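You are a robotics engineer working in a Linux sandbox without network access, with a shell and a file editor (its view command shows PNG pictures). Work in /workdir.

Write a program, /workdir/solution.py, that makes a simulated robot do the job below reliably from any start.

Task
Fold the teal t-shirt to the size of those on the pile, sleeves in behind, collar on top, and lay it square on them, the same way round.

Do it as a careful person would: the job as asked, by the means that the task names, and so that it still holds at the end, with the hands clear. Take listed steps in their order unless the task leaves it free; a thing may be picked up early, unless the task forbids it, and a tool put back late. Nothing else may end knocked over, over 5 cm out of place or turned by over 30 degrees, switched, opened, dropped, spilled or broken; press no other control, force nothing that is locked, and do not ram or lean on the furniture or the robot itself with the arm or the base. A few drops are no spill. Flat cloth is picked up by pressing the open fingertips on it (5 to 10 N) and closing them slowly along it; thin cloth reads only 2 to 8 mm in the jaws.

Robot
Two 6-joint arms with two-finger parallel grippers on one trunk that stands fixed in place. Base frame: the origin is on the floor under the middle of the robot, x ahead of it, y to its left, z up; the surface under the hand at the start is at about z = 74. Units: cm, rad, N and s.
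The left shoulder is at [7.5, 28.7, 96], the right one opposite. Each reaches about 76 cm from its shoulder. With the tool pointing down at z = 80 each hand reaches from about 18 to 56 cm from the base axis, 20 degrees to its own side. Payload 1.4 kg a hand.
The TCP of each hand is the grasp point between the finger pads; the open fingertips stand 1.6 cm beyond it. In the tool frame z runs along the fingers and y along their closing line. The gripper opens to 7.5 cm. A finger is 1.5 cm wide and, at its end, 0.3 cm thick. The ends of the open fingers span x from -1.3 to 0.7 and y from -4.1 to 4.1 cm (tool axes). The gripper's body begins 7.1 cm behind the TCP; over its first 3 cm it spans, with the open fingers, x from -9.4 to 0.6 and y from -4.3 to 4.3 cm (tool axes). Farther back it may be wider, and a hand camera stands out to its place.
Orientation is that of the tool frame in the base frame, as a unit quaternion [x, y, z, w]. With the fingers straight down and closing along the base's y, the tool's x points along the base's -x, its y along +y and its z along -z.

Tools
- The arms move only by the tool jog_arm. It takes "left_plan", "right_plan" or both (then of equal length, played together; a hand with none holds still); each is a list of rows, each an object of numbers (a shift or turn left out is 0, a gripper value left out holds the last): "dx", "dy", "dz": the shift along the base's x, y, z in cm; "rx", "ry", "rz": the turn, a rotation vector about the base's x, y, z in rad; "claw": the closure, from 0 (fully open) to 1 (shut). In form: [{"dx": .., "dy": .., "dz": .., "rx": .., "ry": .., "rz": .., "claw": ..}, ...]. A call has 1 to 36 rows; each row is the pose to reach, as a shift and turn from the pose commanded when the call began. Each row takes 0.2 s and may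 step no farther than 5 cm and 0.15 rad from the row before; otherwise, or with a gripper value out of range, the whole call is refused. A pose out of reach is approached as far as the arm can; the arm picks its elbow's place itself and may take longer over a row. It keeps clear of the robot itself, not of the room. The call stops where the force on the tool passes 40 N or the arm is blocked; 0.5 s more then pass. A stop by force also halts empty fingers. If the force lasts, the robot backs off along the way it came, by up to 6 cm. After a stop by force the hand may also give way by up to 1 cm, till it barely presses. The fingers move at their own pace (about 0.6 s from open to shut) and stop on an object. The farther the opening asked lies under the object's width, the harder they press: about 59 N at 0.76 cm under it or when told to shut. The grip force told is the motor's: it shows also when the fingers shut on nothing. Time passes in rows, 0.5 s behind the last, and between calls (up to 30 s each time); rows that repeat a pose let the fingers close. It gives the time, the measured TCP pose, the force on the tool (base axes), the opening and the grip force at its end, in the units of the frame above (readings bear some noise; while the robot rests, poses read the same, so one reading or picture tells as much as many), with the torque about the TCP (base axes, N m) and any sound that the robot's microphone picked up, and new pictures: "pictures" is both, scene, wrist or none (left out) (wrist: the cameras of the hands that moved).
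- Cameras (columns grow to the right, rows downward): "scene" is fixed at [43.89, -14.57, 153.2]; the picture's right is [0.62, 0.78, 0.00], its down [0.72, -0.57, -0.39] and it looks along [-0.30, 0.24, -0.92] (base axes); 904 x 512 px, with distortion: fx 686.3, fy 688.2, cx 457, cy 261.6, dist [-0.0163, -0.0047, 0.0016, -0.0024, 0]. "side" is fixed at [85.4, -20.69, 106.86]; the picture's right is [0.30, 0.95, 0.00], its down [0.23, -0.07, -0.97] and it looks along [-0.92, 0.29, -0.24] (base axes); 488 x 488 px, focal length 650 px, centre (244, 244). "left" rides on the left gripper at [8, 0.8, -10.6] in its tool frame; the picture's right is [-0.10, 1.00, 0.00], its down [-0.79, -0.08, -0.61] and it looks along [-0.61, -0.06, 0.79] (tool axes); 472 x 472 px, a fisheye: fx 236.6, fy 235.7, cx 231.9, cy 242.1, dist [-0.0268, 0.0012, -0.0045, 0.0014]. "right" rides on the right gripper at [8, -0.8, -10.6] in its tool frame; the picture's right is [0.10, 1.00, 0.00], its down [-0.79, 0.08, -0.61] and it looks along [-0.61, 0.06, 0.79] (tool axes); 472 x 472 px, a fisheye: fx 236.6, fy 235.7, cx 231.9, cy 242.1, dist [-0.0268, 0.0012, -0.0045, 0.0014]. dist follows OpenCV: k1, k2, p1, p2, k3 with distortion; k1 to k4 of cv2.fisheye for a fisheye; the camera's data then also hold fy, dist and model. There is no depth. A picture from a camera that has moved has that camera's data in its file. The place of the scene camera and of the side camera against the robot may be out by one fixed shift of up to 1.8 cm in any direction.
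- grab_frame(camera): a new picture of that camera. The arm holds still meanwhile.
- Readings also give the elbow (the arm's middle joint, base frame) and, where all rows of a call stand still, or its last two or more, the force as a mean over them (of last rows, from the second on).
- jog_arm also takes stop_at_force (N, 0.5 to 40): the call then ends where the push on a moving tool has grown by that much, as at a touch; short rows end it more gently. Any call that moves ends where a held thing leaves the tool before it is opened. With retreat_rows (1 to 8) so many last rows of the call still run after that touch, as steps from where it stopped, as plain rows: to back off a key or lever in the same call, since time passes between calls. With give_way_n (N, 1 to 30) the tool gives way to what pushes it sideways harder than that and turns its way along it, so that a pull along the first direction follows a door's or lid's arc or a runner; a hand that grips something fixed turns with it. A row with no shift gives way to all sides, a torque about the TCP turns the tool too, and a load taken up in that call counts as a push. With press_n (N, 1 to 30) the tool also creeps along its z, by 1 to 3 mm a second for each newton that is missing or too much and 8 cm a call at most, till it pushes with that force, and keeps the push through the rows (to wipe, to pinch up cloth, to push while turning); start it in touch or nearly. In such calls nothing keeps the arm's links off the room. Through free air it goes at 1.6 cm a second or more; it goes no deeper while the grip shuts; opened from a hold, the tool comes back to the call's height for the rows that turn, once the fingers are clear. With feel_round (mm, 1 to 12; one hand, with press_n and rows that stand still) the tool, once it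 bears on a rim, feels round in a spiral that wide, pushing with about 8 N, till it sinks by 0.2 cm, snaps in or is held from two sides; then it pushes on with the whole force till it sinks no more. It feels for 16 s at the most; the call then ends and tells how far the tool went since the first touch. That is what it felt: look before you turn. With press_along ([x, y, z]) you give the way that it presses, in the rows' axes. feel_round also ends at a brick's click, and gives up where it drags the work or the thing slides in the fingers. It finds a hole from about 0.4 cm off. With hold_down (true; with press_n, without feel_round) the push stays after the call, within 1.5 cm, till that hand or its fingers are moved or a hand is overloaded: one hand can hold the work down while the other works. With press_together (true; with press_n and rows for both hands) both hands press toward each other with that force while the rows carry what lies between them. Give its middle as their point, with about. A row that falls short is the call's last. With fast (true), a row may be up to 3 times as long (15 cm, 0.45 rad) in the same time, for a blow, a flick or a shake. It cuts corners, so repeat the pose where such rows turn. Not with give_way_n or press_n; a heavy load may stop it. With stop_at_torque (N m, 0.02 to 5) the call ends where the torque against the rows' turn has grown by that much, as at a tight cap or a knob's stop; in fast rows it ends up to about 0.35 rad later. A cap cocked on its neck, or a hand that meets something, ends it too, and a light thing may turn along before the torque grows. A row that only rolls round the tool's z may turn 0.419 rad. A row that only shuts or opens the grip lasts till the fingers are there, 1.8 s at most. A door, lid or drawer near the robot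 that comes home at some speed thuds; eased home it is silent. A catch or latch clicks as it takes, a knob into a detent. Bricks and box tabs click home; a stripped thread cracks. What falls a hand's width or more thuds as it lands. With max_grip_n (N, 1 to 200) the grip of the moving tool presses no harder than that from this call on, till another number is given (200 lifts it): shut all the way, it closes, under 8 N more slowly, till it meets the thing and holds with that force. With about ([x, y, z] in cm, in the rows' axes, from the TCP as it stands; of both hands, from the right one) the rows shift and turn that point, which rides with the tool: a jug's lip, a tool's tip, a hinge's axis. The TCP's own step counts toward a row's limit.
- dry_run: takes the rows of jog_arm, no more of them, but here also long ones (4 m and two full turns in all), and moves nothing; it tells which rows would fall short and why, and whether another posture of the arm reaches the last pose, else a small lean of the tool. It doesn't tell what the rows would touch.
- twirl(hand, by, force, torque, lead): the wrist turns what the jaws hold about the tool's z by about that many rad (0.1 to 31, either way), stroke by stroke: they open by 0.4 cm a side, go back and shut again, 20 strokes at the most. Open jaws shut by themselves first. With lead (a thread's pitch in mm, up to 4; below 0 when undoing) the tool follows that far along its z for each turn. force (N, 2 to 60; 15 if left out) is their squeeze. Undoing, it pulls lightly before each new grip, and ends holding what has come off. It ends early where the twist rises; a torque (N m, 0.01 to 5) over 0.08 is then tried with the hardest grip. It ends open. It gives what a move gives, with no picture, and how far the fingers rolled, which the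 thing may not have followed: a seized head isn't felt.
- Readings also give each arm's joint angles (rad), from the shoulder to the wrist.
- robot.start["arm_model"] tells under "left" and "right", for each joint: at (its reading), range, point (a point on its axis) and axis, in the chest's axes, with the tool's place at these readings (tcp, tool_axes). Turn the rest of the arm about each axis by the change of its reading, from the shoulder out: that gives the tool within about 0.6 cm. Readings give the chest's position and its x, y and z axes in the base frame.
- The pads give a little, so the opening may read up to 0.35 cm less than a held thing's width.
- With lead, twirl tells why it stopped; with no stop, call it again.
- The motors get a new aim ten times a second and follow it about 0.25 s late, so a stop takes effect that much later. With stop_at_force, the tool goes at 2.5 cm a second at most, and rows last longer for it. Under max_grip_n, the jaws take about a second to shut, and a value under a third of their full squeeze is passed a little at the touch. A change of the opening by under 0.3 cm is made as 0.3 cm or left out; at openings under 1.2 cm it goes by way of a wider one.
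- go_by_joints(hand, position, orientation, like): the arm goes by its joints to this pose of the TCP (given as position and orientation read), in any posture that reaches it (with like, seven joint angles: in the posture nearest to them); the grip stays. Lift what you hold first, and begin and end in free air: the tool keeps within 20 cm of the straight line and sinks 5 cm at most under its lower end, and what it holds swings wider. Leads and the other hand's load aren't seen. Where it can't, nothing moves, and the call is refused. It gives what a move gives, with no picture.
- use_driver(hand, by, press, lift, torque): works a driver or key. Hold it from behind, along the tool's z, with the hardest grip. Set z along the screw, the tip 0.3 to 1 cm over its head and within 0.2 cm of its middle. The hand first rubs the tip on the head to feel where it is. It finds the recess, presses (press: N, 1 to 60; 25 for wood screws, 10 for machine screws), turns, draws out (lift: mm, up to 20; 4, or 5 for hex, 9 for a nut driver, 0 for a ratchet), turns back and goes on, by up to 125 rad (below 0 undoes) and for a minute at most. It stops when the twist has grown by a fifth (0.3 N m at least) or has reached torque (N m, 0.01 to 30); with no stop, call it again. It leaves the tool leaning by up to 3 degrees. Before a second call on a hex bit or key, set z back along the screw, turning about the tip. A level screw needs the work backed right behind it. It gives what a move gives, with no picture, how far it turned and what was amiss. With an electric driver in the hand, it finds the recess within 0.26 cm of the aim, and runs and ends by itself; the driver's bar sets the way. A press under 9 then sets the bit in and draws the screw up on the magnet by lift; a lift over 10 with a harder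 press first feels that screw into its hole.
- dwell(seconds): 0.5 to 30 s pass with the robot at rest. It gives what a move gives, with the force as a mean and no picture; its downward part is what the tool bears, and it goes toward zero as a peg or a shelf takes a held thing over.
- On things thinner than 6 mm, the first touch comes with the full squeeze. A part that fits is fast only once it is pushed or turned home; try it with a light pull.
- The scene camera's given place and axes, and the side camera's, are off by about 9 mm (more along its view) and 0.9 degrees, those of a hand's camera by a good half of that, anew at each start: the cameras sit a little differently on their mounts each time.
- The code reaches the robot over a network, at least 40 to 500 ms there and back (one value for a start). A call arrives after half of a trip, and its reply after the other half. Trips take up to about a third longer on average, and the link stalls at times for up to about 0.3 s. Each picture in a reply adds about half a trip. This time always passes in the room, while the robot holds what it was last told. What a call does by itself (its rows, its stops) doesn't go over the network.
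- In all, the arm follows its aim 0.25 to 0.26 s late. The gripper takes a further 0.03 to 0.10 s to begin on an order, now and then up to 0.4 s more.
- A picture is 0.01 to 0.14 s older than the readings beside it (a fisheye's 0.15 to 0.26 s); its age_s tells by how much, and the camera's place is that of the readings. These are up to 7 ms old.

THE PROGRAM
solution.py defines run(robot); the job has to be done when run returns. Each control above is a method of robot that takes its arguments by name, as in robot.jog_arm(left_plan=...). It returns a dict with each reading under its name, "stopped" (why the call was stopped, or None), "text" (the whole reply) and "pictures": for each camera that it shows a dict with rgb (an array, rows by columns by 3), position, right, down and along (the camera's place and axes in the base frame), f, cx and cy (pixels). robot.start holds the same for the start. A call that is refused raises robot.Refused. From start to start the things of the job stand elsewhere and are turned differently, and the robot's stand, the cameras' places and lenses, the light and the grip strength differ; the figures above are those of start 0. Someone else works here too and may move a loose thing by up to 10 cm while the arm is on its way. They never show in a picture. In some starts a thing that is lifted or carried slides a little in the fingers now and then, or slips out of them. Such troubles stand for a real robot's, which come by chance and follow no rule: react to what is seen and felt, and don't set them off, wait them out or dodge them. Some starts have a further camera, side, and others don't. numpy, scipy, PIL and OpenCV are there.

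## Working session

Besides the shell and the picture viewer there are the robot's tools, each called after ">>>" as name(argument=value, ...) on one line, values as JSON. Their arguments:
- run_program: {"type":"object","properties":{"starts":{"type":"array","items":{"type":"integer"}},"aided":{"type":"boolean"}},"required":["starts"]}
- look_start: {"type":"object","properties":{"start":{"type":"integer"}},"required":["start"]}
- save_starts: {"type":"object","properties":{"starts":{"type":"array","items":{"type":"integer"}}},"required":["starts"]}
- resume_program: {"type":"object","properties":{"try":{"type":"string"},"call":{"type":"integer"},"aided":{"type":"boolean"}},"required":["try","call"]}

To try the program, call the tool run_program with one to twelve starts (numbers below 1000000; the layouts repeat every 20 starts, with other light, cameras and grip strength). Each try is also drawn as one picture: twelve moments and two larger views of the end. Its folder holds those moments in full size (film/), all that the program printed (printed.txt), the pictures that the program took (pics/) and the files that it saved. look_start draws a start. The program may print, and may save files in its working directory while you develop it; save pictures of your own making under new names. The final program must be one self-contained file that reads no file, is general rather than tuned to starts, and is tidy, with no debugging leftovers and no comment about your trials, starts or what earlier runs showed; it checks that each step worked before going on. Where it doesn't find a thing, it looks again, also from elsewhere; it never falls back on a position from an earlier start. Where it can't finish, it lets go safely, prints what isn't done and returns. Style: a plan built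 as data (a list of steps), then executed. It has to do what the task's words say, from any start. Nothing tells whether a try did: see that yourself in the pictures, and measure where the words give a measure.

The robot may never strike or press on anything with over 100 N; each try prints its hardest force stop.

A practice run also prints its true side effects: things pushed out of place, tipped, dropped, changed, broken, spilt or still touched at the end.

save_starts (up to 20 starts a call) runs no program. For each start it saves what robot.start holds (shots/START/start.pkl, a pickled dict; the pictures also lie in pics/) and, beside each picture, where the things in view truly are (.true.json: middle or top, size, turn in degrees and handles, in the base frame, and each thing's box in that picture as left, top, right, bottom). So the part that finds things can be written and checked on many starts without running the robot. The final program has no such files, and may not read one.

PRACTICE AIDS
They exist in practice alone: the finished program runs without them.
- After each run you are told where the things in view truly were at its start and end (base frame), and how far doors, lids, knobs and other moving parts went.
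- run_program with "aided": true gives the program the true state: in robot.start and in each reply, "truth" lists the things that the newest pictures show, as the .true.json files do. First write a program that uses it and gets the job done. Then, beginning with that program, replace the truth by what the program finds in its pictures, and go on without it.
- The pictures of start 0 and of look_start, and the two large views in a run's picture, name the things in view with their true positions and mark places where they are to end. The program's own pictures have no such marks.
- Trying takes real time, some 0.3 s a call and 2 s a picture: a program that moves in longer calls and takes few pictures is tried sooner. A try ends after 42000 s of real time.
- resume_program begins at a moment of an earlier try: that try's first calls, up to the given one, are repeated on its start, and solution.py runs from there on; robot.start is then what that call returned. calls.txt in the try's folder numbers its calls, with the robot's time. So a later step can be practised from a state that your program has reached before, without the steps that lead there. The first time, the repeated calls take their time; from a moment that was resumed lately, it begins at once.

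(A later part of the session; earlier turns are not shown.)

View /workdir/view/s1.jpg

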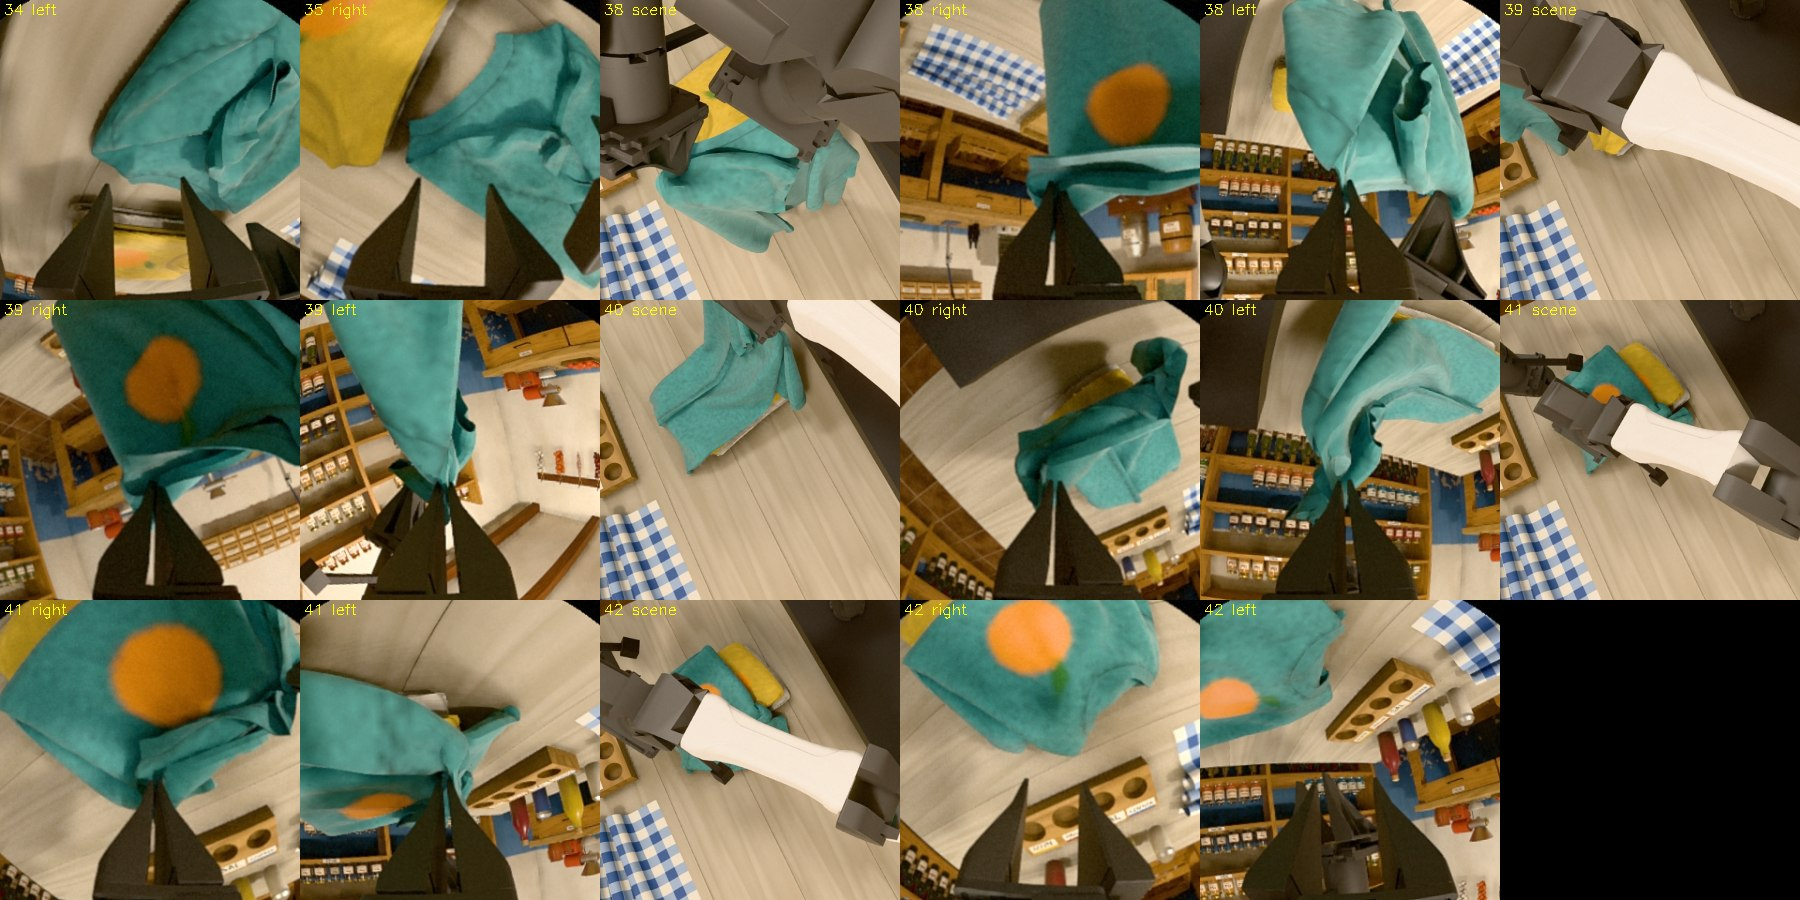

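View /workdir/view/s.jpg

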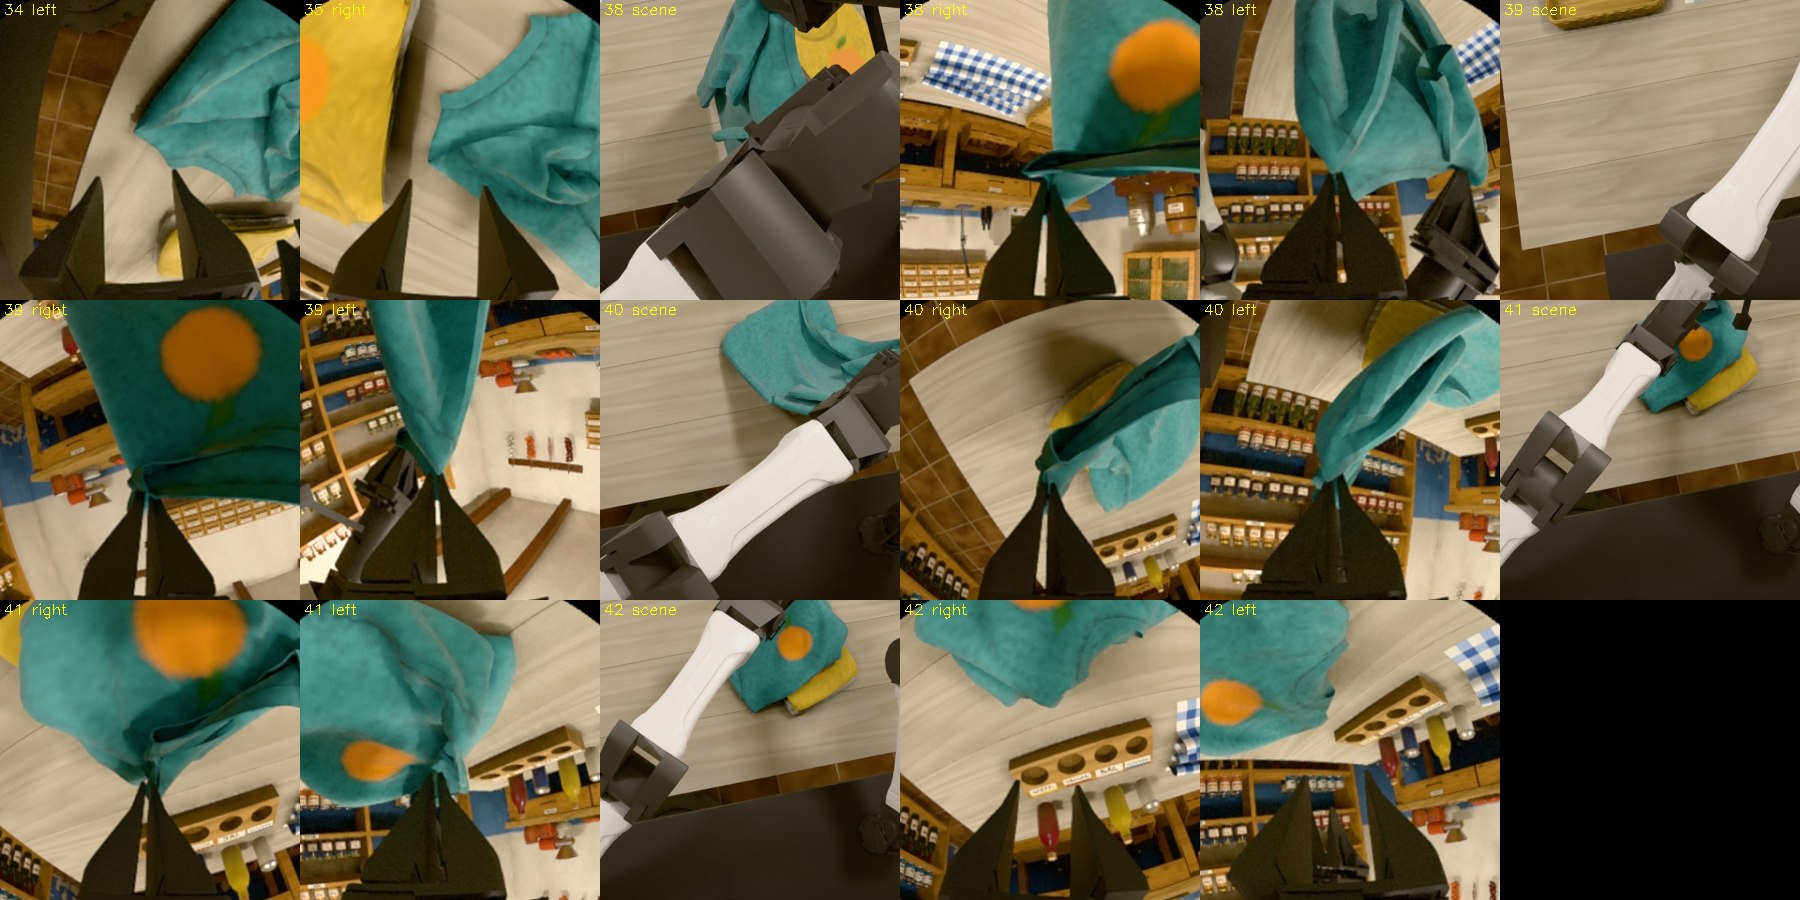

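```bash
cd /workdir; ls; ls src dev old; wc -l src/*.py dev/*.py; cat src/a_head.py src/b_view.py
```

```text
__pycache__
dev
old
pics
runs
shots
solution.py
src
start0
view
dev:
build.sh
e1.py
e2.py
e3.py
e4.py
e5.py
e6.py
e7.py
e8.py
fake.py
final.py
fit1.py
fit2.py
geo.py
harness.py
hp.py
kin.py
lg.sh
lib.py
load.py
looks.py
manh.py
maps.py
mont.py
notes.py
o1.py
o2.py
ov.py
r1.py
seq.py
spy.py
t1.py
t10.py
t2.py
t3.py
t4.py
t5.py
t6.py
t7.py
t8.py
t9.py
tile.py
u1.py
u2.py
u3.py
u4.py
u5.py
u6.py
variants.py
w1.py
w2.py
w3.py
w4.py
w5.py
x1.py
x2.py
x3.py
x4.py
x5.py
x6.py
y1.py
y2.py
y3.py

old:
e_job_012.py
e_job_015.py
variants_012.py
variants_015.py

src:
a_head.py
b_view.py
c_arm.py
d_shape.py
e_job.py
    55 src/a_head.py
   142 src/b_view.py
   233 src/c_arm.py
   137 src/d_shape.py
   368 src/e_job.py
    15 dev/e1.py
    18 dev/e2.py
    88 dev/e3.py
    37 dev/e4.py
    19 dev/e5.py
    22 dev/e6.py
    64 dev/e7.py
    36 dev/e8.py
    59 dev/fake.py
    17 dev/final.py
    18 dev/fit1.py
    26 dev/fit2.py
    35 dev/geo.py
    63 dev/harness.py
    27 dev/hp.py
    43 dev/kin.py
    93 dev/lib.py
    22 dev/load.py
    13 dev/looks.py
    57 dev/manh.py
    13 dev/maps.py
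    20 dev/mont.py
     6 dev/notes.py
    10 dev/o1.py
     8 dev/o2.py
    13 dev/ov.py
    19 dev/r1.py
    14 dev/seq.py
    15 dev/spy.py
    11 dev/t1.py
    14 dev/t10.py
    27 dev/t2.py
    31 dev/t3.py
    19 dev/t4.py
    29 dev/t5.py
    23 dev/t6.py
    17 dev/t7.py
    22 dev/t8.py
    47 dev/t9.py
     9 dev/tile.py
    16 dev/u1.py
    17 dev/u2.py
     9 dev/u3.py
    15 dev/u4.py
    17 dev/u5.py
    17 dev/u6.py
    42 dev/variants.py
    15 dev/w1.py
     9 dev/w2.py
     8 dev/w3.py
    10 dev/w4.py
     7 dev/w5.py
     8 dev/x1.py
     5 dev/x2.py
     9 dev/x3.py
     9 dev/x4.py
    25 dev/x5.py
    10 dev/x6.py
    14 dev/y1.py
    14 dev/y2.py
    12 dev/y3.py
  2362 total
"""Fold the teal t-shirt and lay it on the pile.

Lengths are in cm in the robot's base frame, angles in degrees unless noted.
"""
import re
from typing import NamedTuple

import cv2
import numpy as np
from scipy.optimize import least_squares
from scipy.spatial import cKDTree
from scipy.spatial.transform import Rotation

HANDS = ("left", "right")
TABLE = 74.0                # height of the table top
OPEN = 7.5                  # widest opening of a gripper
TIP = 1.6                   # the fingertips stand this far beyond the TCP


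class Trouble(Exception):
    """A step did not work."""


class OutOfReach(Trouble):
    """An arm cannot get there."""


def unit(vector):
    return np.asarray(vector, float) / np.linalg.norm(vector)


def at(xy, z):
    return np.array([xy[0], xy[1], z], float)


def bearing(vector):
    return float(np.degrees(np.arctan2(vector[1], vector[0])))


def wrap(angle):
    return (angle + 180) % 360 - 180


def toward(angle):
    return np.array([np.cos(np.radians(angle)), np.sin(np.radians(angle))])


def turn_matrix(vector):
    return cv2.Rodrigues(np.asarray(vector, float))[0]


def turn_vector(matrix):
    return Rotation.from_matrix(matrix).as_rotvec()


# ------------------------------------------------------------------ cameras

MAP_ORIGIN = np.array([8.0, -66.0])     # the table as a picture from above:
MAP_SIZE = (300, 460)                   # columns run along x, rows along y
MAP_SCALE = 4.0                         # pixels per cm
MAP_XY = MAP_ORIGIN + np.stack(np.meshgrid(*map(np.arange, MAP_SIZE)), -1) / MAP_SCALE


def tealness(rgb):
    """Over 1 on the teal shirt."""
    red, green, blue = np.moveaxis(rgb.astype(np.float32), -1, 0)
    return np.where(blue < 1.35 * green + 5, (green - red) / (green + red + 30) / 0.085, 0)


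def yellowness(rgb):
    """Over 1 on the top shirt of the pile, but not on its print."""
    red, green, blue = np.moveaxis(rgb.astype(np.float32), -1, 0)
    return np.where((red > 0.9 * green) & (green > 0.64 * red), (green - blue) / (green + blue + 40) / 0.22, 0)


class View:
    """A picture of a hand's fisheye camera, with the tool's pose as it was read."""

    def __init__(self, picture, tcp, tool, opening):
        self.rgb = np.asarray(picture["rgb"])
        self.focal = np.array([picture["f"], picture.get("fy", picture["f"])])
        self.centre = np.array([picture["cx"], picture["cy"]])
        self.dist = np.asarray(picture["dist"], float)
        self.axes = np.array([picture[name] for name in ("right", "down", "along")], float)
        self.place = np.array(picture["position"], float)
        self.tcp, self.tool, self.opening = tcp, tool, opening
        self.edges, self.lengths = self.room_edges()

    def stretch(self, angle):
        return 1 + sum(k * angle ** (2 * i + 2) for i, k in enumerate(self.dist[:4]))

    def pixels(self, points):
        local = (points - self.place) @ self.axes.T
        radius = np.hypot(local[..., 0], local[..., 1]) + 1e-9
        angle = np.minimum(np.arctan2(radius, local[..., 2]), 1.4)
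        return self.centre + self.focal * local[..., :2] * (angle * self.stretch(angle) / radius)[..., None]

    def rays(self, pixels):
        flat = (pixels - self.centre) / self.focal
        radius = np.linalg.norm(flat, axis=-1, keepdims=True) + 1e-9
        angle = radius
        for _ in range(5):
            angle = radius / self.stretch(angle)
        return np.concatenate([flat / radius * np.sin(angle), np.cos(angle)], -1) @ self.axes

    def clear(self, rays, margin=0.35):
        """Which rays lie in the picture's circle and pass by the hand's own gripper."""
        local, eye = rays @ self.tool, (self.place - self.tcp) @ self.tool
        reach = eye[0] / np.maximum(-local[..., 0], 1e-3)
        side, depth = np.abs(eye[1] + reach * local[..., 1]), eye[2] + reach * local[..., 2]
        shut = (OPEN - self.opening) / 2
        outer = np.interp(depth, [-9.0, -8.8, -6.5, -4.8, -0.5, 2.3], [1.8, 4.2, 6.6, 6.6, 4.9, 4.2])
        inner = np.interp(depth, [-5.9, -5.7, 0.0, 2.3], [-9.0, 2.5, 3.4, 3.9])
        hidden = ((depth < 2.3 + margin) & (side > inner - shut - margin)
                  & (side < outer - shut * (depth > -6.5) + margin))
        return ~hidden & (rays @ self.axes[2] > np.cos(1.06))

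    def fingertip(self, guess):
        """The pixel of the dark finger's point near a guessed pixel."""
        column, row = np.round(guess).astype(int)
        patch = cv2.GaussianBlur(self.rgb[row - 26:row + 40, column - 26:column + 27, 1], (0, 0), 0.6)
        patch = cv2.resize(patch, None, fx=3, fy=3, interpolation=cv2.INTER_CUBIC).astype(float)
        dark, light = np.percentile(patch[-30:], 15), np.percentile(patch[:90], 30)
        count, labels = cv2.connectedComponents((patch <= dark + 0.4 * abs(light - dark)).astype(np.uint8))
        rows, columns = np.nonzero(labels == 1 + np.bincount(labels[-1], minlength=count)[1:].argmax())
        point = [columns[rows < rows.min() + 6].mean(), rows.min()]
        return np.array([column - 26, row - 26]) + (np.array(point) - 1) / 3

    def mount(self):
        """The camera's place in the tool frame, from where it sees the open fingertips; or None."""
        half = self.opening / 2 + 0.15
        tips = self.tcp + np.array([[0.65, -half, TIP], [0.65, half, TIP]]) @ self.tool.T
        rays = self.rays(np.array([self.fingertip(guess) for guess in self.pixels(tips)]))
        across = [np.eye(3) - np.outer(ray, ray) for ray in rays]
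        place = np.linalg.solve(across[0] + across[1], across[0] @ tips[0] + across[1] @ tips[1])
        if np.linalg.norm(across[0] @ (tips[0] - place)) > 0.09 or np.linalg.norm(place - self.place) > 2.2:
            return None
        return (place - self.tcp) @ self.tool

    def room_edges(self):
        """Rays to both ends of the straight edges that belong to neither gripper nor shirts."""
        grey = cv2.GaussianBlur(cv2.cvtColor(self.rgb, cv2.COLOR_RGB2GRAY).astype(np.float32), (0, 0), 0.9)
        found = cv2.createLineSegmentDetector(cv2.LSD_REFINE_STD, 1.0).detect(np.uint8(np.sqrt(grey * 255)))[0]
        ends = np.zeros((0, 2, 2)) if found is None else found.reshape(-1, 2, 2).astype(float)
        length = np.linalg.norm(ends[:, 0] - ends[:, 1], axis=1)
        middle = ends.mean(1)
        cloth = cv2.dilate(np.uint8(tealness(cv2.blur(self.rgb, (5, 5))) > 2), np.ones((15, 15)))
        column, row = np.clip(middle.astype(int), 0, np.array(grey.shape[::-1]) - 1).T
        keep = (length > 9) & self.clear(self.rays(middle), 1.2) & (cloth[row, column] == 0)
        return self.rays(ends[keep]), length[keep]

    def tilt(self, guess, spread):
        """The turn (a rotation vector) that makes the room's edges run along the base's axes.

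        It is sought within about `spread` degrees of the guess. Also gives how well it is known.
        """
        normals = np.cross(self.edges[:, 0], self.edges[:, 1])
        normals /= np.linalg.norm(normals, axis=1, keepdims=True)
        middles = self.edges.sum(1) / np.linalg.norm(self.edges.sum(1), axis=1, keepdims=True)
        lever = np.sqrt(np.maximum(1 - middles ** 2, 0.05))
        noise = (np.radians(0.25) + 0.25 / self.lengths)[:, None]
        prior = np.radians(spread) ** -2

        steps = np.radians(spread) * np.linspace(-2.1, 2.1, 13)
        trials = np.stack(np.meshgrid(steps, steps, steps), -1).reshape(-1, 3)
        miss = np.abs(normals @ Rotation.from_rotvec(guess + trials).as_matrix().transpose(0, 2, 1)) / lever
        votes = np.exp(-(miss.min(2) / (noise[:, 0] + np.radians(0.8))) ** 2) @ self.lengths
        turn = guess + trials[np.argmax((votes + 1) * (1 - 0.02 * prior * (trials ** 2).sum(1)))]

        for slack in np.radians([1.0, 0.7, 0.5, 0.3, 0.15, 0, 0, 0]):
            turned = normals @ turn_matrix(turn).T
            miss = turned / lever
            weight = (noise + slack) ** -2 / (1 + (miss / (1.5 * (noise + slack))) ** 2) ** 2
            weight *= np.abs(miss) == np.abs(miss).min(1, keepdims=True)
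            hessian, slope = prior * np.eye(3), prior * (turn - guess)
            for axis in range(3):
                rate = np.cross(turned, np.eye(3)[axis]) / lever[:, [axis]]
                hessian += (rate * weight[:, [axis]]).T @ rate
                slope += rate.T @ (weight[:, axis] * miss[:, axis])
            turn = turn - np.linalg.solve(hessian, slope)
        return turn, np.sqrt(np.diag(np.linalg.inv(hessian)))

    def put_right(self, turn, mount):
        """Turn the tool's pose as read, and set the camera on its true mount."""
        self.tool, self.axes = turn_matrix(turn) @ self.tool, self.axes @ turn_matrix(turn).T
        self.place = self.tcp + self.tool @ mount

    def from_above(self, height):
        """The map's colours as if all lay at this height, and which of its pixels are in sight."""
        points = np.dstack([MAP_XY, np.full(MAP_XY.shape[:2], height)])
        pixels = self.pixels(points).astype(np.float32)
        rays = (points - self.place) / np.linalg.norm(points - self.place, axis=-1, keepdims=True)
        inside = (pixels > 1).all(-1) & (pixels < np.array(self.rgb.shape[1::-1]) - 2).all(-1)
        colours = cv2.remap(self.rgb, pixels[..., 0], pixels[..., 1], cv2.INTER_LINEAR)
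        return colours, inside & self.clear(rays)
```

```bash
cd /workdir; cat src/c_arm.py
```

```text
# ------------------------------------------------------------------ arms

class Goal(NamedTuple):
    """Where the point between the fingertips is to be, and what the hand does there."""
    tip: np.ndarray
    tool: np.ndarray
    opening: float
    push: float = 0.0       # N, downward

    def moved(self, shift, **changes):
        return self._replace(tip=self.tip + shift, **changes)


def pointing(yaw, lean=0.0, heading=None):
    """The tool's axes. At yaw 0 the fingers close along y; they lean out toward the heading."""
    hinge = at(toward((yaw if heading is None else heading) - 90), 0)
    return turn_matrix(np.radians(lean) * hinge) @ turn_matrix([0, 0, np.radians(yaw)]) @ np.diag([-1.0, 1, -1])


def between(first, second, part):
    turn = turn_matrix(part * turn_vector(second.tool @ first.tool.T))
    return Goal(first.tip + part * (second.tip - first.tip), turn @ first.tool,
                second.opening, first.push + part * (second.push - first.push))


class Arm:
    """One arm: its kinematics, its joints' friction and what its camera tells of its readings' errors."""

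    JOINTS = [0, 1, 3, 4, 5, 6]
    LAG_UP = np.array([0.005, 0.021, 0.014, 0.027, 0.019, 0.02])     # rad that a joint trails its aim
    LAG_DOWN = np.array([0.005, 0.030, 0.021, 0.027, 0.019, 0.02])
    STIFFNESS = np.array([8000, 8000, 8000, 1000, 1000, 1000])       # N cm / rad
    BENT = 1.05                                                      # rad; a straighter elbow is not accurate
    OFF_JOINTS = [0, 3, 4, 5]                                        # whose readings may be off
    ERROR_SPREAD = np.radians([0.4, 3.0, 1.5, 2.5, 0.5, 0.5])        # of these, and of the camera's tilt

    def __init__(self, name, start):
        self.name = name
        model = {key: np.array(value, float) for key, value in start["arm_model"][name].items()}
        chest, axes = np.array(start["chest position"], float), np.array(start["chest axes"], float)
        self.zero, self.limits = model["at"][self.JOINTS], model["range"][self.JOINTS] + [0.012, -0.012]
        self.limits[2, 0] = 0.36                                     # never a straight elbow
        self.points = chest + model["point"][self.JOINTS] @ axes
        self.axes = np.array([unit(axis) for axis in model["axis"][self.JOINTS] @ axes])
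        self.home = chest + model["tcp"] @ axes, Rotation.from_matrix((model["tool_axes"] @ axes).T).as_matrix()
        self.mounts, self.tilts, self.errors = [], [], np.zeros(6)
        self.ahead = self.solve(Goal(at(self.points[0] + [30, 0, 0], TABLE + 10), pointing(0), 0), self.zero)[0]
        self.read(start)
        self.rest()

    def read(self, reply):
        self.tcp = np.array(reply[self.name + "_position"], float)
        self.tool = Rotation.from_quat(reply[self.name + "_orientation"]).as_matrix()
        self.opening = float(reply[self.name + "_grip_width"])
        self.joints = np.array(reply[self.name + "_joint angles"], float)[self.JOINTS]

    def rest(self):
        """Take it that the arm aims at where it stands."""
        self.aim, self.lag = (self.tcp, self.tool), np.zeros(6)
        self.goal = Goal(*self.truly(self.joints)[:2], 0.0 if self.opening < 1 else self.opening)

    def forward(self, joints):
        """The TCP, the tool's axes, and how both go with each joint."""
        turn, shift, points, axes = np.eye(3), np.zeros(3), [], []
        for point, axis, angle in zip(self.points, self.axes, joints - self.zero):
            points.append(turn @ point + shift)
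            axes.append(turn @ axis)
            turn = turn @ turn_matrix(axis * angle)
            shift = points[-1] - turn @ point
        tcp = turn @ self.home[0] + shift
        return tcp, turn @ self.home[1], np.cross(axes, tcp - points).T, np.array(axes).T

    def truly(self, joints):
        """As forward, but for the fingertips and with the error of the tool's turn put right."""
        tcp, tool, moves, turns = self.forward(joints)
        tool = turn_matrix(turns[:, self.OFF_JOINTS] @ self.errors[:4]) @ tool
        return tcp + TIP * tool[:, 2], tool, moves, turns

    def solve(self, goal, joints):
        """The joint readings at which the hand is truly at the goal, and by how many cm and degrees it misses."""
        low, high = self.limits[:, 0] + self.LAG_DOWN, self.limits[:, 1] - self.LAG_UP
        for _ in range(40):
            tip, tool, moves, turns = self.truly(joints)
            miss = np.r_[goal.tip - tip, 5 * turn_vector(goal.tool @ tool.T)]
            rates = np.vstack([moves, 5 * turns])
            step = np.linalg.solve(rates.T @ rates + 0.3 * np.eye(6), rates.T @ miss)
            rates[:, ((joints <= low) & (step < 0)) | ((joints >= high) & (step > 0))] = 0
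            step = np.linalg.solve(rates.T @ rates + 0.3 * np.eye(6), rates.T @ miss)
            joints = np.clip(joints + step * min(1, 0.3 / (np.abs(step).max() + 1e-9)), low, high)
            if np.abs(step).max() < 3e-4:
                break
        return joints, np.linalg.norm(miss[:3]), np.degrees(np.linalg.norm(miss[3:]) / 5)

    def reachable(self, goal):
        joints, miss, twist = self.solve(goal, self.ahead)
        if miss > 0.2 or twist > 1.5 or joints[2] < 0.7 * self.BENT:
            raise OutOfReach(f"the {self.name} hand cannot reach {np.round(goal.tip)}")
        return goal

    def upright(self, tip, yaw, opening, lean=0):
        """A goal with level fingertips, turned and leaning no more than it takes to reach the place."""
        out = bearing(tip - self.points[0])
        way = np.sign((out - yaw + 180) % 360 - 180)
        for more, turn in sorted(((more, turn) for more in range(0, 41 - lean, 4) for turn in range(0, 41, 10)),
                                 key=lambda pair: pair[0] + 0.8 * pair[1]):
            goal = Goal(tip, pointing(yaw + way * turn, lean + more), opening)
            joints, miss, twist = self.solve(goal, self.ahead)
            if miss < 0.2 and twist < 1.5 and joints[2] > self.BENT:
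                return goal
        raise OutOfReach(f"the {self.name} hand cannot reach {np.round(tip)}")

    def leaning(self, tip, yaw, least=0, most=45):
        """A goal for shut fingers, leaning out from the shoulder no more than it takes to reach the place."""
        out, joints = bearing(tip - self.points[0]), self.ahead
        for lean in range(least, most + 1, 5):
            goal = Goal(tip, pointing(yaw, lean, out), 0.0)
            joints, miss, twist = self.solve(goal, joints)
            if miss < 0.2 and twist < 1.5 and joints[2] > self.BENT - lean / 130:
                return goal
        raise OutOfReach(f"the {self.name} hand cannot reach {np.round(tip)}")

    def aims(self, goals):
        """The poses to command, so that the soft, sticking joints bring the hand through these goals.

        Also gives by how much the joints trail their aim at the end.
        """
        joints, moved, lag, result = self.joints, self.joints, self.lag, []
        for goal in goals:
            joints = self.solve(goal, joints)[0]
            going = np.abs(joints - moved) > 0.003
            lag = np.where(going, np.where(joints > moved, self.LAG_UP, -self.LAG_DOWN), lag)
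            moved = np.where(going, joints, moved)
            press = -goal.push * self.forward(joints)[2][2] / self.STIFFNESS
            result.append((*self.forward(np.clip(joints + lag + press, *self.limits.T))[:2], goal.opening))
        return result, lag

    def plan(self, aims):
        """Aims as the rows of a call."""
        return [dict(zip(("dx", "dy", "dz", "rx", "ry", "rz", "claw"), map(float, (
            *(tcp - self.aim[0]), *turn_vector(tool @ self.aim[1].T), np.clip(1 - opening / OPEN, 0, 1)))))
            for tcp, tool, opening in aims]

    def view(self, picture):
        """The picture with its true pose; it also improves what is known of the arm's errors."""
        view = View(picture, self.tcp, self.tool, self.opening)
        mount = view.mount() if self.opening > 3 else None
        if mount is not None:
            self.mounts.append(mount)
        _, tool, _, turns = self.forward(self.joints)
        rates = np.c_[turns[:, self.OFF_JOINTS], tool[:, :2]]
        self.tilts.append((rates, *view.tilt(np.zeros(3), 3.5)))
        design, seen, doubt = (np.concatenate(part) for part in zip(*self.tilts))
        doubt = np.radians(0.3) + 2 * doubt
        for tolerance in (99, 3, 1.5, 1.5):
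            weight = doubt ** -2 / (1 + ((design @ self.errors - seen) / (tolerance * doubt)) ** 2)
            self.errors = np.linalg.solve((design.T * weight) @ design + np.diag(self.ERROR_SPREAD ** -2),
                                          (design.T * weight) @ seen)
        mount = np.median(self.mounts, 0) if self.mounts else (view.place - view.tcp) @ view.tool
        view.put_right(view.tilt(rates @ self.errors, 0.3)[0], mount)
        return view


class Hands:
    """Moves both arms along paths of goals."""

    def __init__(self, robot):
        self.robot = robot
        self.arms = {name: Arm(name, robot.start) for name in HANDS}

    def __getitem__(self, name):
        return self.arms[name]

    def move(self, paths, step=3.5, wait=0, **options):
        """Go through the goals of each path, the hands in step, by about `step` cm a row."""
        fine = {name: [] for name in paths}
        last = {name: self[name].goal for name in paths}
        for goals in zip(*paths.values()):
            count = max(max(np.linalg.norm(goal.tip - last[name].tip) / step,
                            np.linalg.norm(turn_vector(goal.tool @ last[name].tool.T)) / 0.115, 1)
                        for name, goal in zip(paths, goals))
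            count = int(np.ceil(count - 0.05))
            for name, goal in zip(paths, goals):
                fine[name] += [between(last[name], goal, (i + 1) / count) for i in range(count)]
                last[name] = goal
        rows = self.rows({name: goals + goals[-1:] * wait for name, goals in fine.items()})
        for first in range(0, len(rows), 36):
            self.jog(rows[first:first + 36], options)
        for name in paths:
            self[name].goal = last[name]

    def rows(self, paths):
        """Rows of (TCP, tool, opening) for each hand, with no step longer than the robot takes."""
        last, rows, aims = {name: self[name].aim for name in paths}, [], {}
        for name, goals in paths.items():
            aims[name], self[name].lag = self[name].aims(goals)
        for row in zip(*aims.values()):
            steps = {name: (tcp - last[name][0], turn_vector(tool @ last[name][1].T), opening)
                     for name, (tcp, tool, opening) in zip(paths, row)}
            count = 1 + int(max(max(np.linalg.norm(shift) / 4.95, np.linalg.norm(turn) / 0.147)
                                for shift, turn, _ in steps.values()))
            for part in np.arange(1, count + 1) / count:
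                rows.append({name: (last[name][0] + part * shift, turn_matrix(part * turn) @ last[name][1], opening)
                             for name, (shift, turn, opening) in steps.items()})
            last = dict(zip(paths, row))
        return rows

    def jog(self, rows, options):
        plans = {name + "_plan": self[name].plan([row[name] for row in rows]) for name in rows[0]}
        reply = self.robot.jog_arm(**plans, **options)
        for arm in self.arms.values():
            arm.read(reply)
        short = re.findall(r"approached as far as the arm can: row ([^(]*)\(.*?short by ([\d.]+) cm", reply["text"])
        lost = reply["stopped"] or any(str(len(rows)) in re.findall(r"\d+", numbers) for numbers, _ in short)
        if short:
            note("short", text=[line for line in reply["text"].splitlines() if "approached" in line])
        for name in rows[0]:
            self[name].aim = rows[-1][name][:2]
            if lost:
                self[name].rest()
        if reply["stopped"] or any(float(gap) > 2.5 for _, gap in short):
            raise Trouble(f"a move was cut short ({reply['stopped'] or 'out of reach'})")

    def can_do(self, paths):
        """Whether the arms can go through these goals without meeting each other or the body."""
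        plans = {name + "_plan": self[name].plan(self[name].aims(goals)[0]) for name, goals in paths.items()}
        text = self.robot.dry_run(**plans)["text"]
        note("dry", text=text[:200])
        return "fall short" not in text

    def view(self, name):
        return self[name].view(self.robot.grab_frame(camera=name)["pictures"][name])
```

```bash
cd /workdir; cat src/d_shape.py
```

```text
# ------------------------------------------------------------------ shapes

COLLAR = [0, 1.5, 3, 4.85, 6, 7.5], [1.35, 1.25, 0.9, 0, 0.65, 1.15]    # its outline: out from the middle, back


class Frame(NamedTuple):
    """Flat coordinates on a garment: s runs along the angle, t to the right of it."""
    origin: np.ndarray
    angle: float

    def axes(self):
        return np.array([toward(self.angle), toward(self.angle - 90)])

    def point(self, s, t):
        return self.origin + np.array([s, t]) @ self.axes()

    def local(self, points):
        return (points - self.origin) @ self.axes().T


class Outline:
    """A patch on the map."""

    def __init__(self, contour, seen):
        self.mask = cv2.drawContours(np.zeros(seen.shape, np.uint8), [contour], 0, 1, -1) > 0
        self.points = MAP_ORIGIN + contour[:, 0] / MAP_SCALE
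        self.area = self.mask.sum() / MAP_SCALE ** 2
        self.centre = MAP_XY[self.mask].mean(0)
        cut_off = cv2.dilate(np.uint8(~seen), np.ones((5, 5)), borderValue=1)[contour[:, 0, 1], contour[:, 0, 0]] > 0
        self.hidden = cut_off.mean()
        self.edge = self.points[~cut_off]

    @classmethod
    def all_of(cls, mask, seen):
        """The patches of the mask, the largest first."""
        mask = cv2.morphologyEx(np.uint8(mask & seen), cv2.MORPH_OPEN, np.ones((3, 3)))
        contours = cv2.findContours(mask, cv2.RETR_EXTERNAL, cv2.CHAIN_APPROX_NONE)[0]
        return [cls(contour, seen) for contour in sorted(contours, key=cv2.contourArea, reverse=True)
                if cv2.contourArea(contour) > 20 * MAP_SCALE ** 2]

    def hull_sides(self):
        """The straight sides of the convex hull, as pairs of ends, anticlockwise."""
        hull = cv2.approxPolyDP(cv2.convexHull(np.float32(self.points)), 0.45, True)[:, 0].astype(float)
        return list(zip(hull, np.roll(hull, -1, 0)))

    def box(self, angle):
        """The rectangle of the outline, turned about by the angle: its middle as a frame, its length and width."""
        best = None
        for trial in angle + np.arange(-44, 45, 1.0):
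            local = Frame(self.centre, trial).local(self.points)
            low, high = np.percentile(local, [4, 96], axis=0)
            misfit = np.minimum(np.abs(np.c_[local - low, local - high]).min(1), 1.5).mean()
            if best is None or misfit < best[0]:
                best = misfit, Frame(Frame(self.centre, trial).point(*(low + high) / 2), trial), *(high - low)
        return best[1:]


def corner(local, s, t):
    """The point that lies farthest in the direction (s, t)."""
    return local[np.argmax(local @ [s, t])]


def fit_line(points, angle):
    """A frame along the line through most of the points, pointing about along the angle."""
    dx, dy, x, y = cv2.fitLine(np.float32(points), cv2.DIST_HUBER, 0.2, 0.01, 0.01)[:, 0]
    return Frame(np.array([x, y], float), angle + (bearing([dx, dy]) - angle + 90) % 180 - 90)


def collar_frame(outline, guess):
    """The guessed frame, shifted so that it starts between the collar's two points."""
    local = guess.local(outline.points)
    local = local[local[:, 0] < local[np.abs(local[:, 1]) < 6, 0].min() + 5]
    fits = []
    for t in np.arange(-4, 4.1, 0.25):
        near = local[np.abs(local[:, 1] - t) < COLLAR[0][-1]]
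        gaps = near[:, 0] - np.interp(np.abs(near[:, 1] - t), *COLLAR)
        fits.append((np.minimum(np.abs(gaps - np.median(gaps)), 0.8).mean() + 0.01 * abs(t), np.median(gaps), t))
    return Frame(guess.point(*min(fits)[1:]), guess.angle)


def free_depth(colours, seen, shirt):
    """From which x to which x the table is clear in front of the robot."""
    colours = cv2.blur(colours, (3, 3)).astype(float) + 4
    tint, light = np.log(colours[..., 0] / colours[..., 2]), colours[..., 1]
    near = cv2.dilate(np.uint8(shirt.mask), np.ones((9, 9))) > 0
    ring = (cv2.dilate(np.uint8(shirt.mask), np.ones((33, 33))) > 0) & ~near & seen
    bare = (np.abs(tint - np.median(tint[ring]) - 0.1) < 0.42) & (light > 0.3 * np.median(light[ring]))
    band = seen & (np.abs(MAP_XY[..., 1]) < 17)
    taken = ((~bare & ~near & band).sum(0) > 0.3 * band.sum(0)) | (band.sum(0) < 40)
    xs = MAP_XY[0, :, 0]
    return (xs[taken & (xs < shirt.centre[0])].max(initial=xs[0]),
            xs[taken & (xs > shirt.centre[0])].min(initial=xs[-1]))


def find_shirt(colours, seen):
    patches = Outline.all_of(tealness(colours) > 1, seen)
    return patches[0] if patches and patches[0].area > 150 else None


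def find_pile(colours, seen):
    """The yellow patch that is a rectangle and bears a print."""
    for patch in Outline.all_of(yellowness(colours) > 1, seen):
        if 250 < patch.area < 500 and patch.area > 0.85 * np.prod(cv2.minAreaRect(np.float32(patch.points))[1]):
            if print_on(patch, colours) is not None:
                return patch
    return None


def print_on(patch, colours):
    """The middle of the orange print on a yellow patch, or None."""
    redness = (colours[..., 0] + 1.0) / (colours[..., 1] + 1.0)
    spots = Outline.all_of(patch.mask & (redness > 1.13 * np.median(redness[patch.mask])), patch.mask)
    return spots[0].centre if spots else None


def slip_of(view, outline, spot, height):
    """By how much a hand above the spot is truly off from where it is taken to be, against the outline.

    Also gives the share of the edges near the spot that do not agree with the outline.
    """
    colours, seen = view.from_above(height)
    edge = np.concatenate([patch.edge for patch in Outline.all_of(tealness(colours) > 1, seen)] + [np.zeros((0, 2))])
    edge = edge[np.linalg.norm(edge - spot[:2], axis=1) < 16][::2]
    if len(edge) < 15:
        return np.zeros(3), 1.0
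    known, rays = cKDTree(outline.points), (edge - view.place[:2]) / (view.place[2] - spot[2])
    weights = np.exp(-(np.linalg.norm(edge - spot[:2], axis=1) / 12) ** 2)

    def gaps(slip):
        return known.query(edge + slip[:2] + rays * slip[2])[0]

    trials = [np.array([x, y, 0.0]) for x in range(-5, 6) for y in range(-5, 6)]
    guess = min(trials, key=lambda slip: np.minimum(gaps(slip), 1.5) @ weights + 0.2 * np.linalg.norm(slip))
    slip = least_squares(lambda slip: np.r_[weights * gaps(slip), slip * [0.15, 0.15, 0.5]], guess + 0.05,
                         loss="soft_l1", f_scale=0.25, diff_step=None, x_scale=1.0).x
    return slip, float((gaps(slip) > 1.0) @ weights / weights.sum())
```

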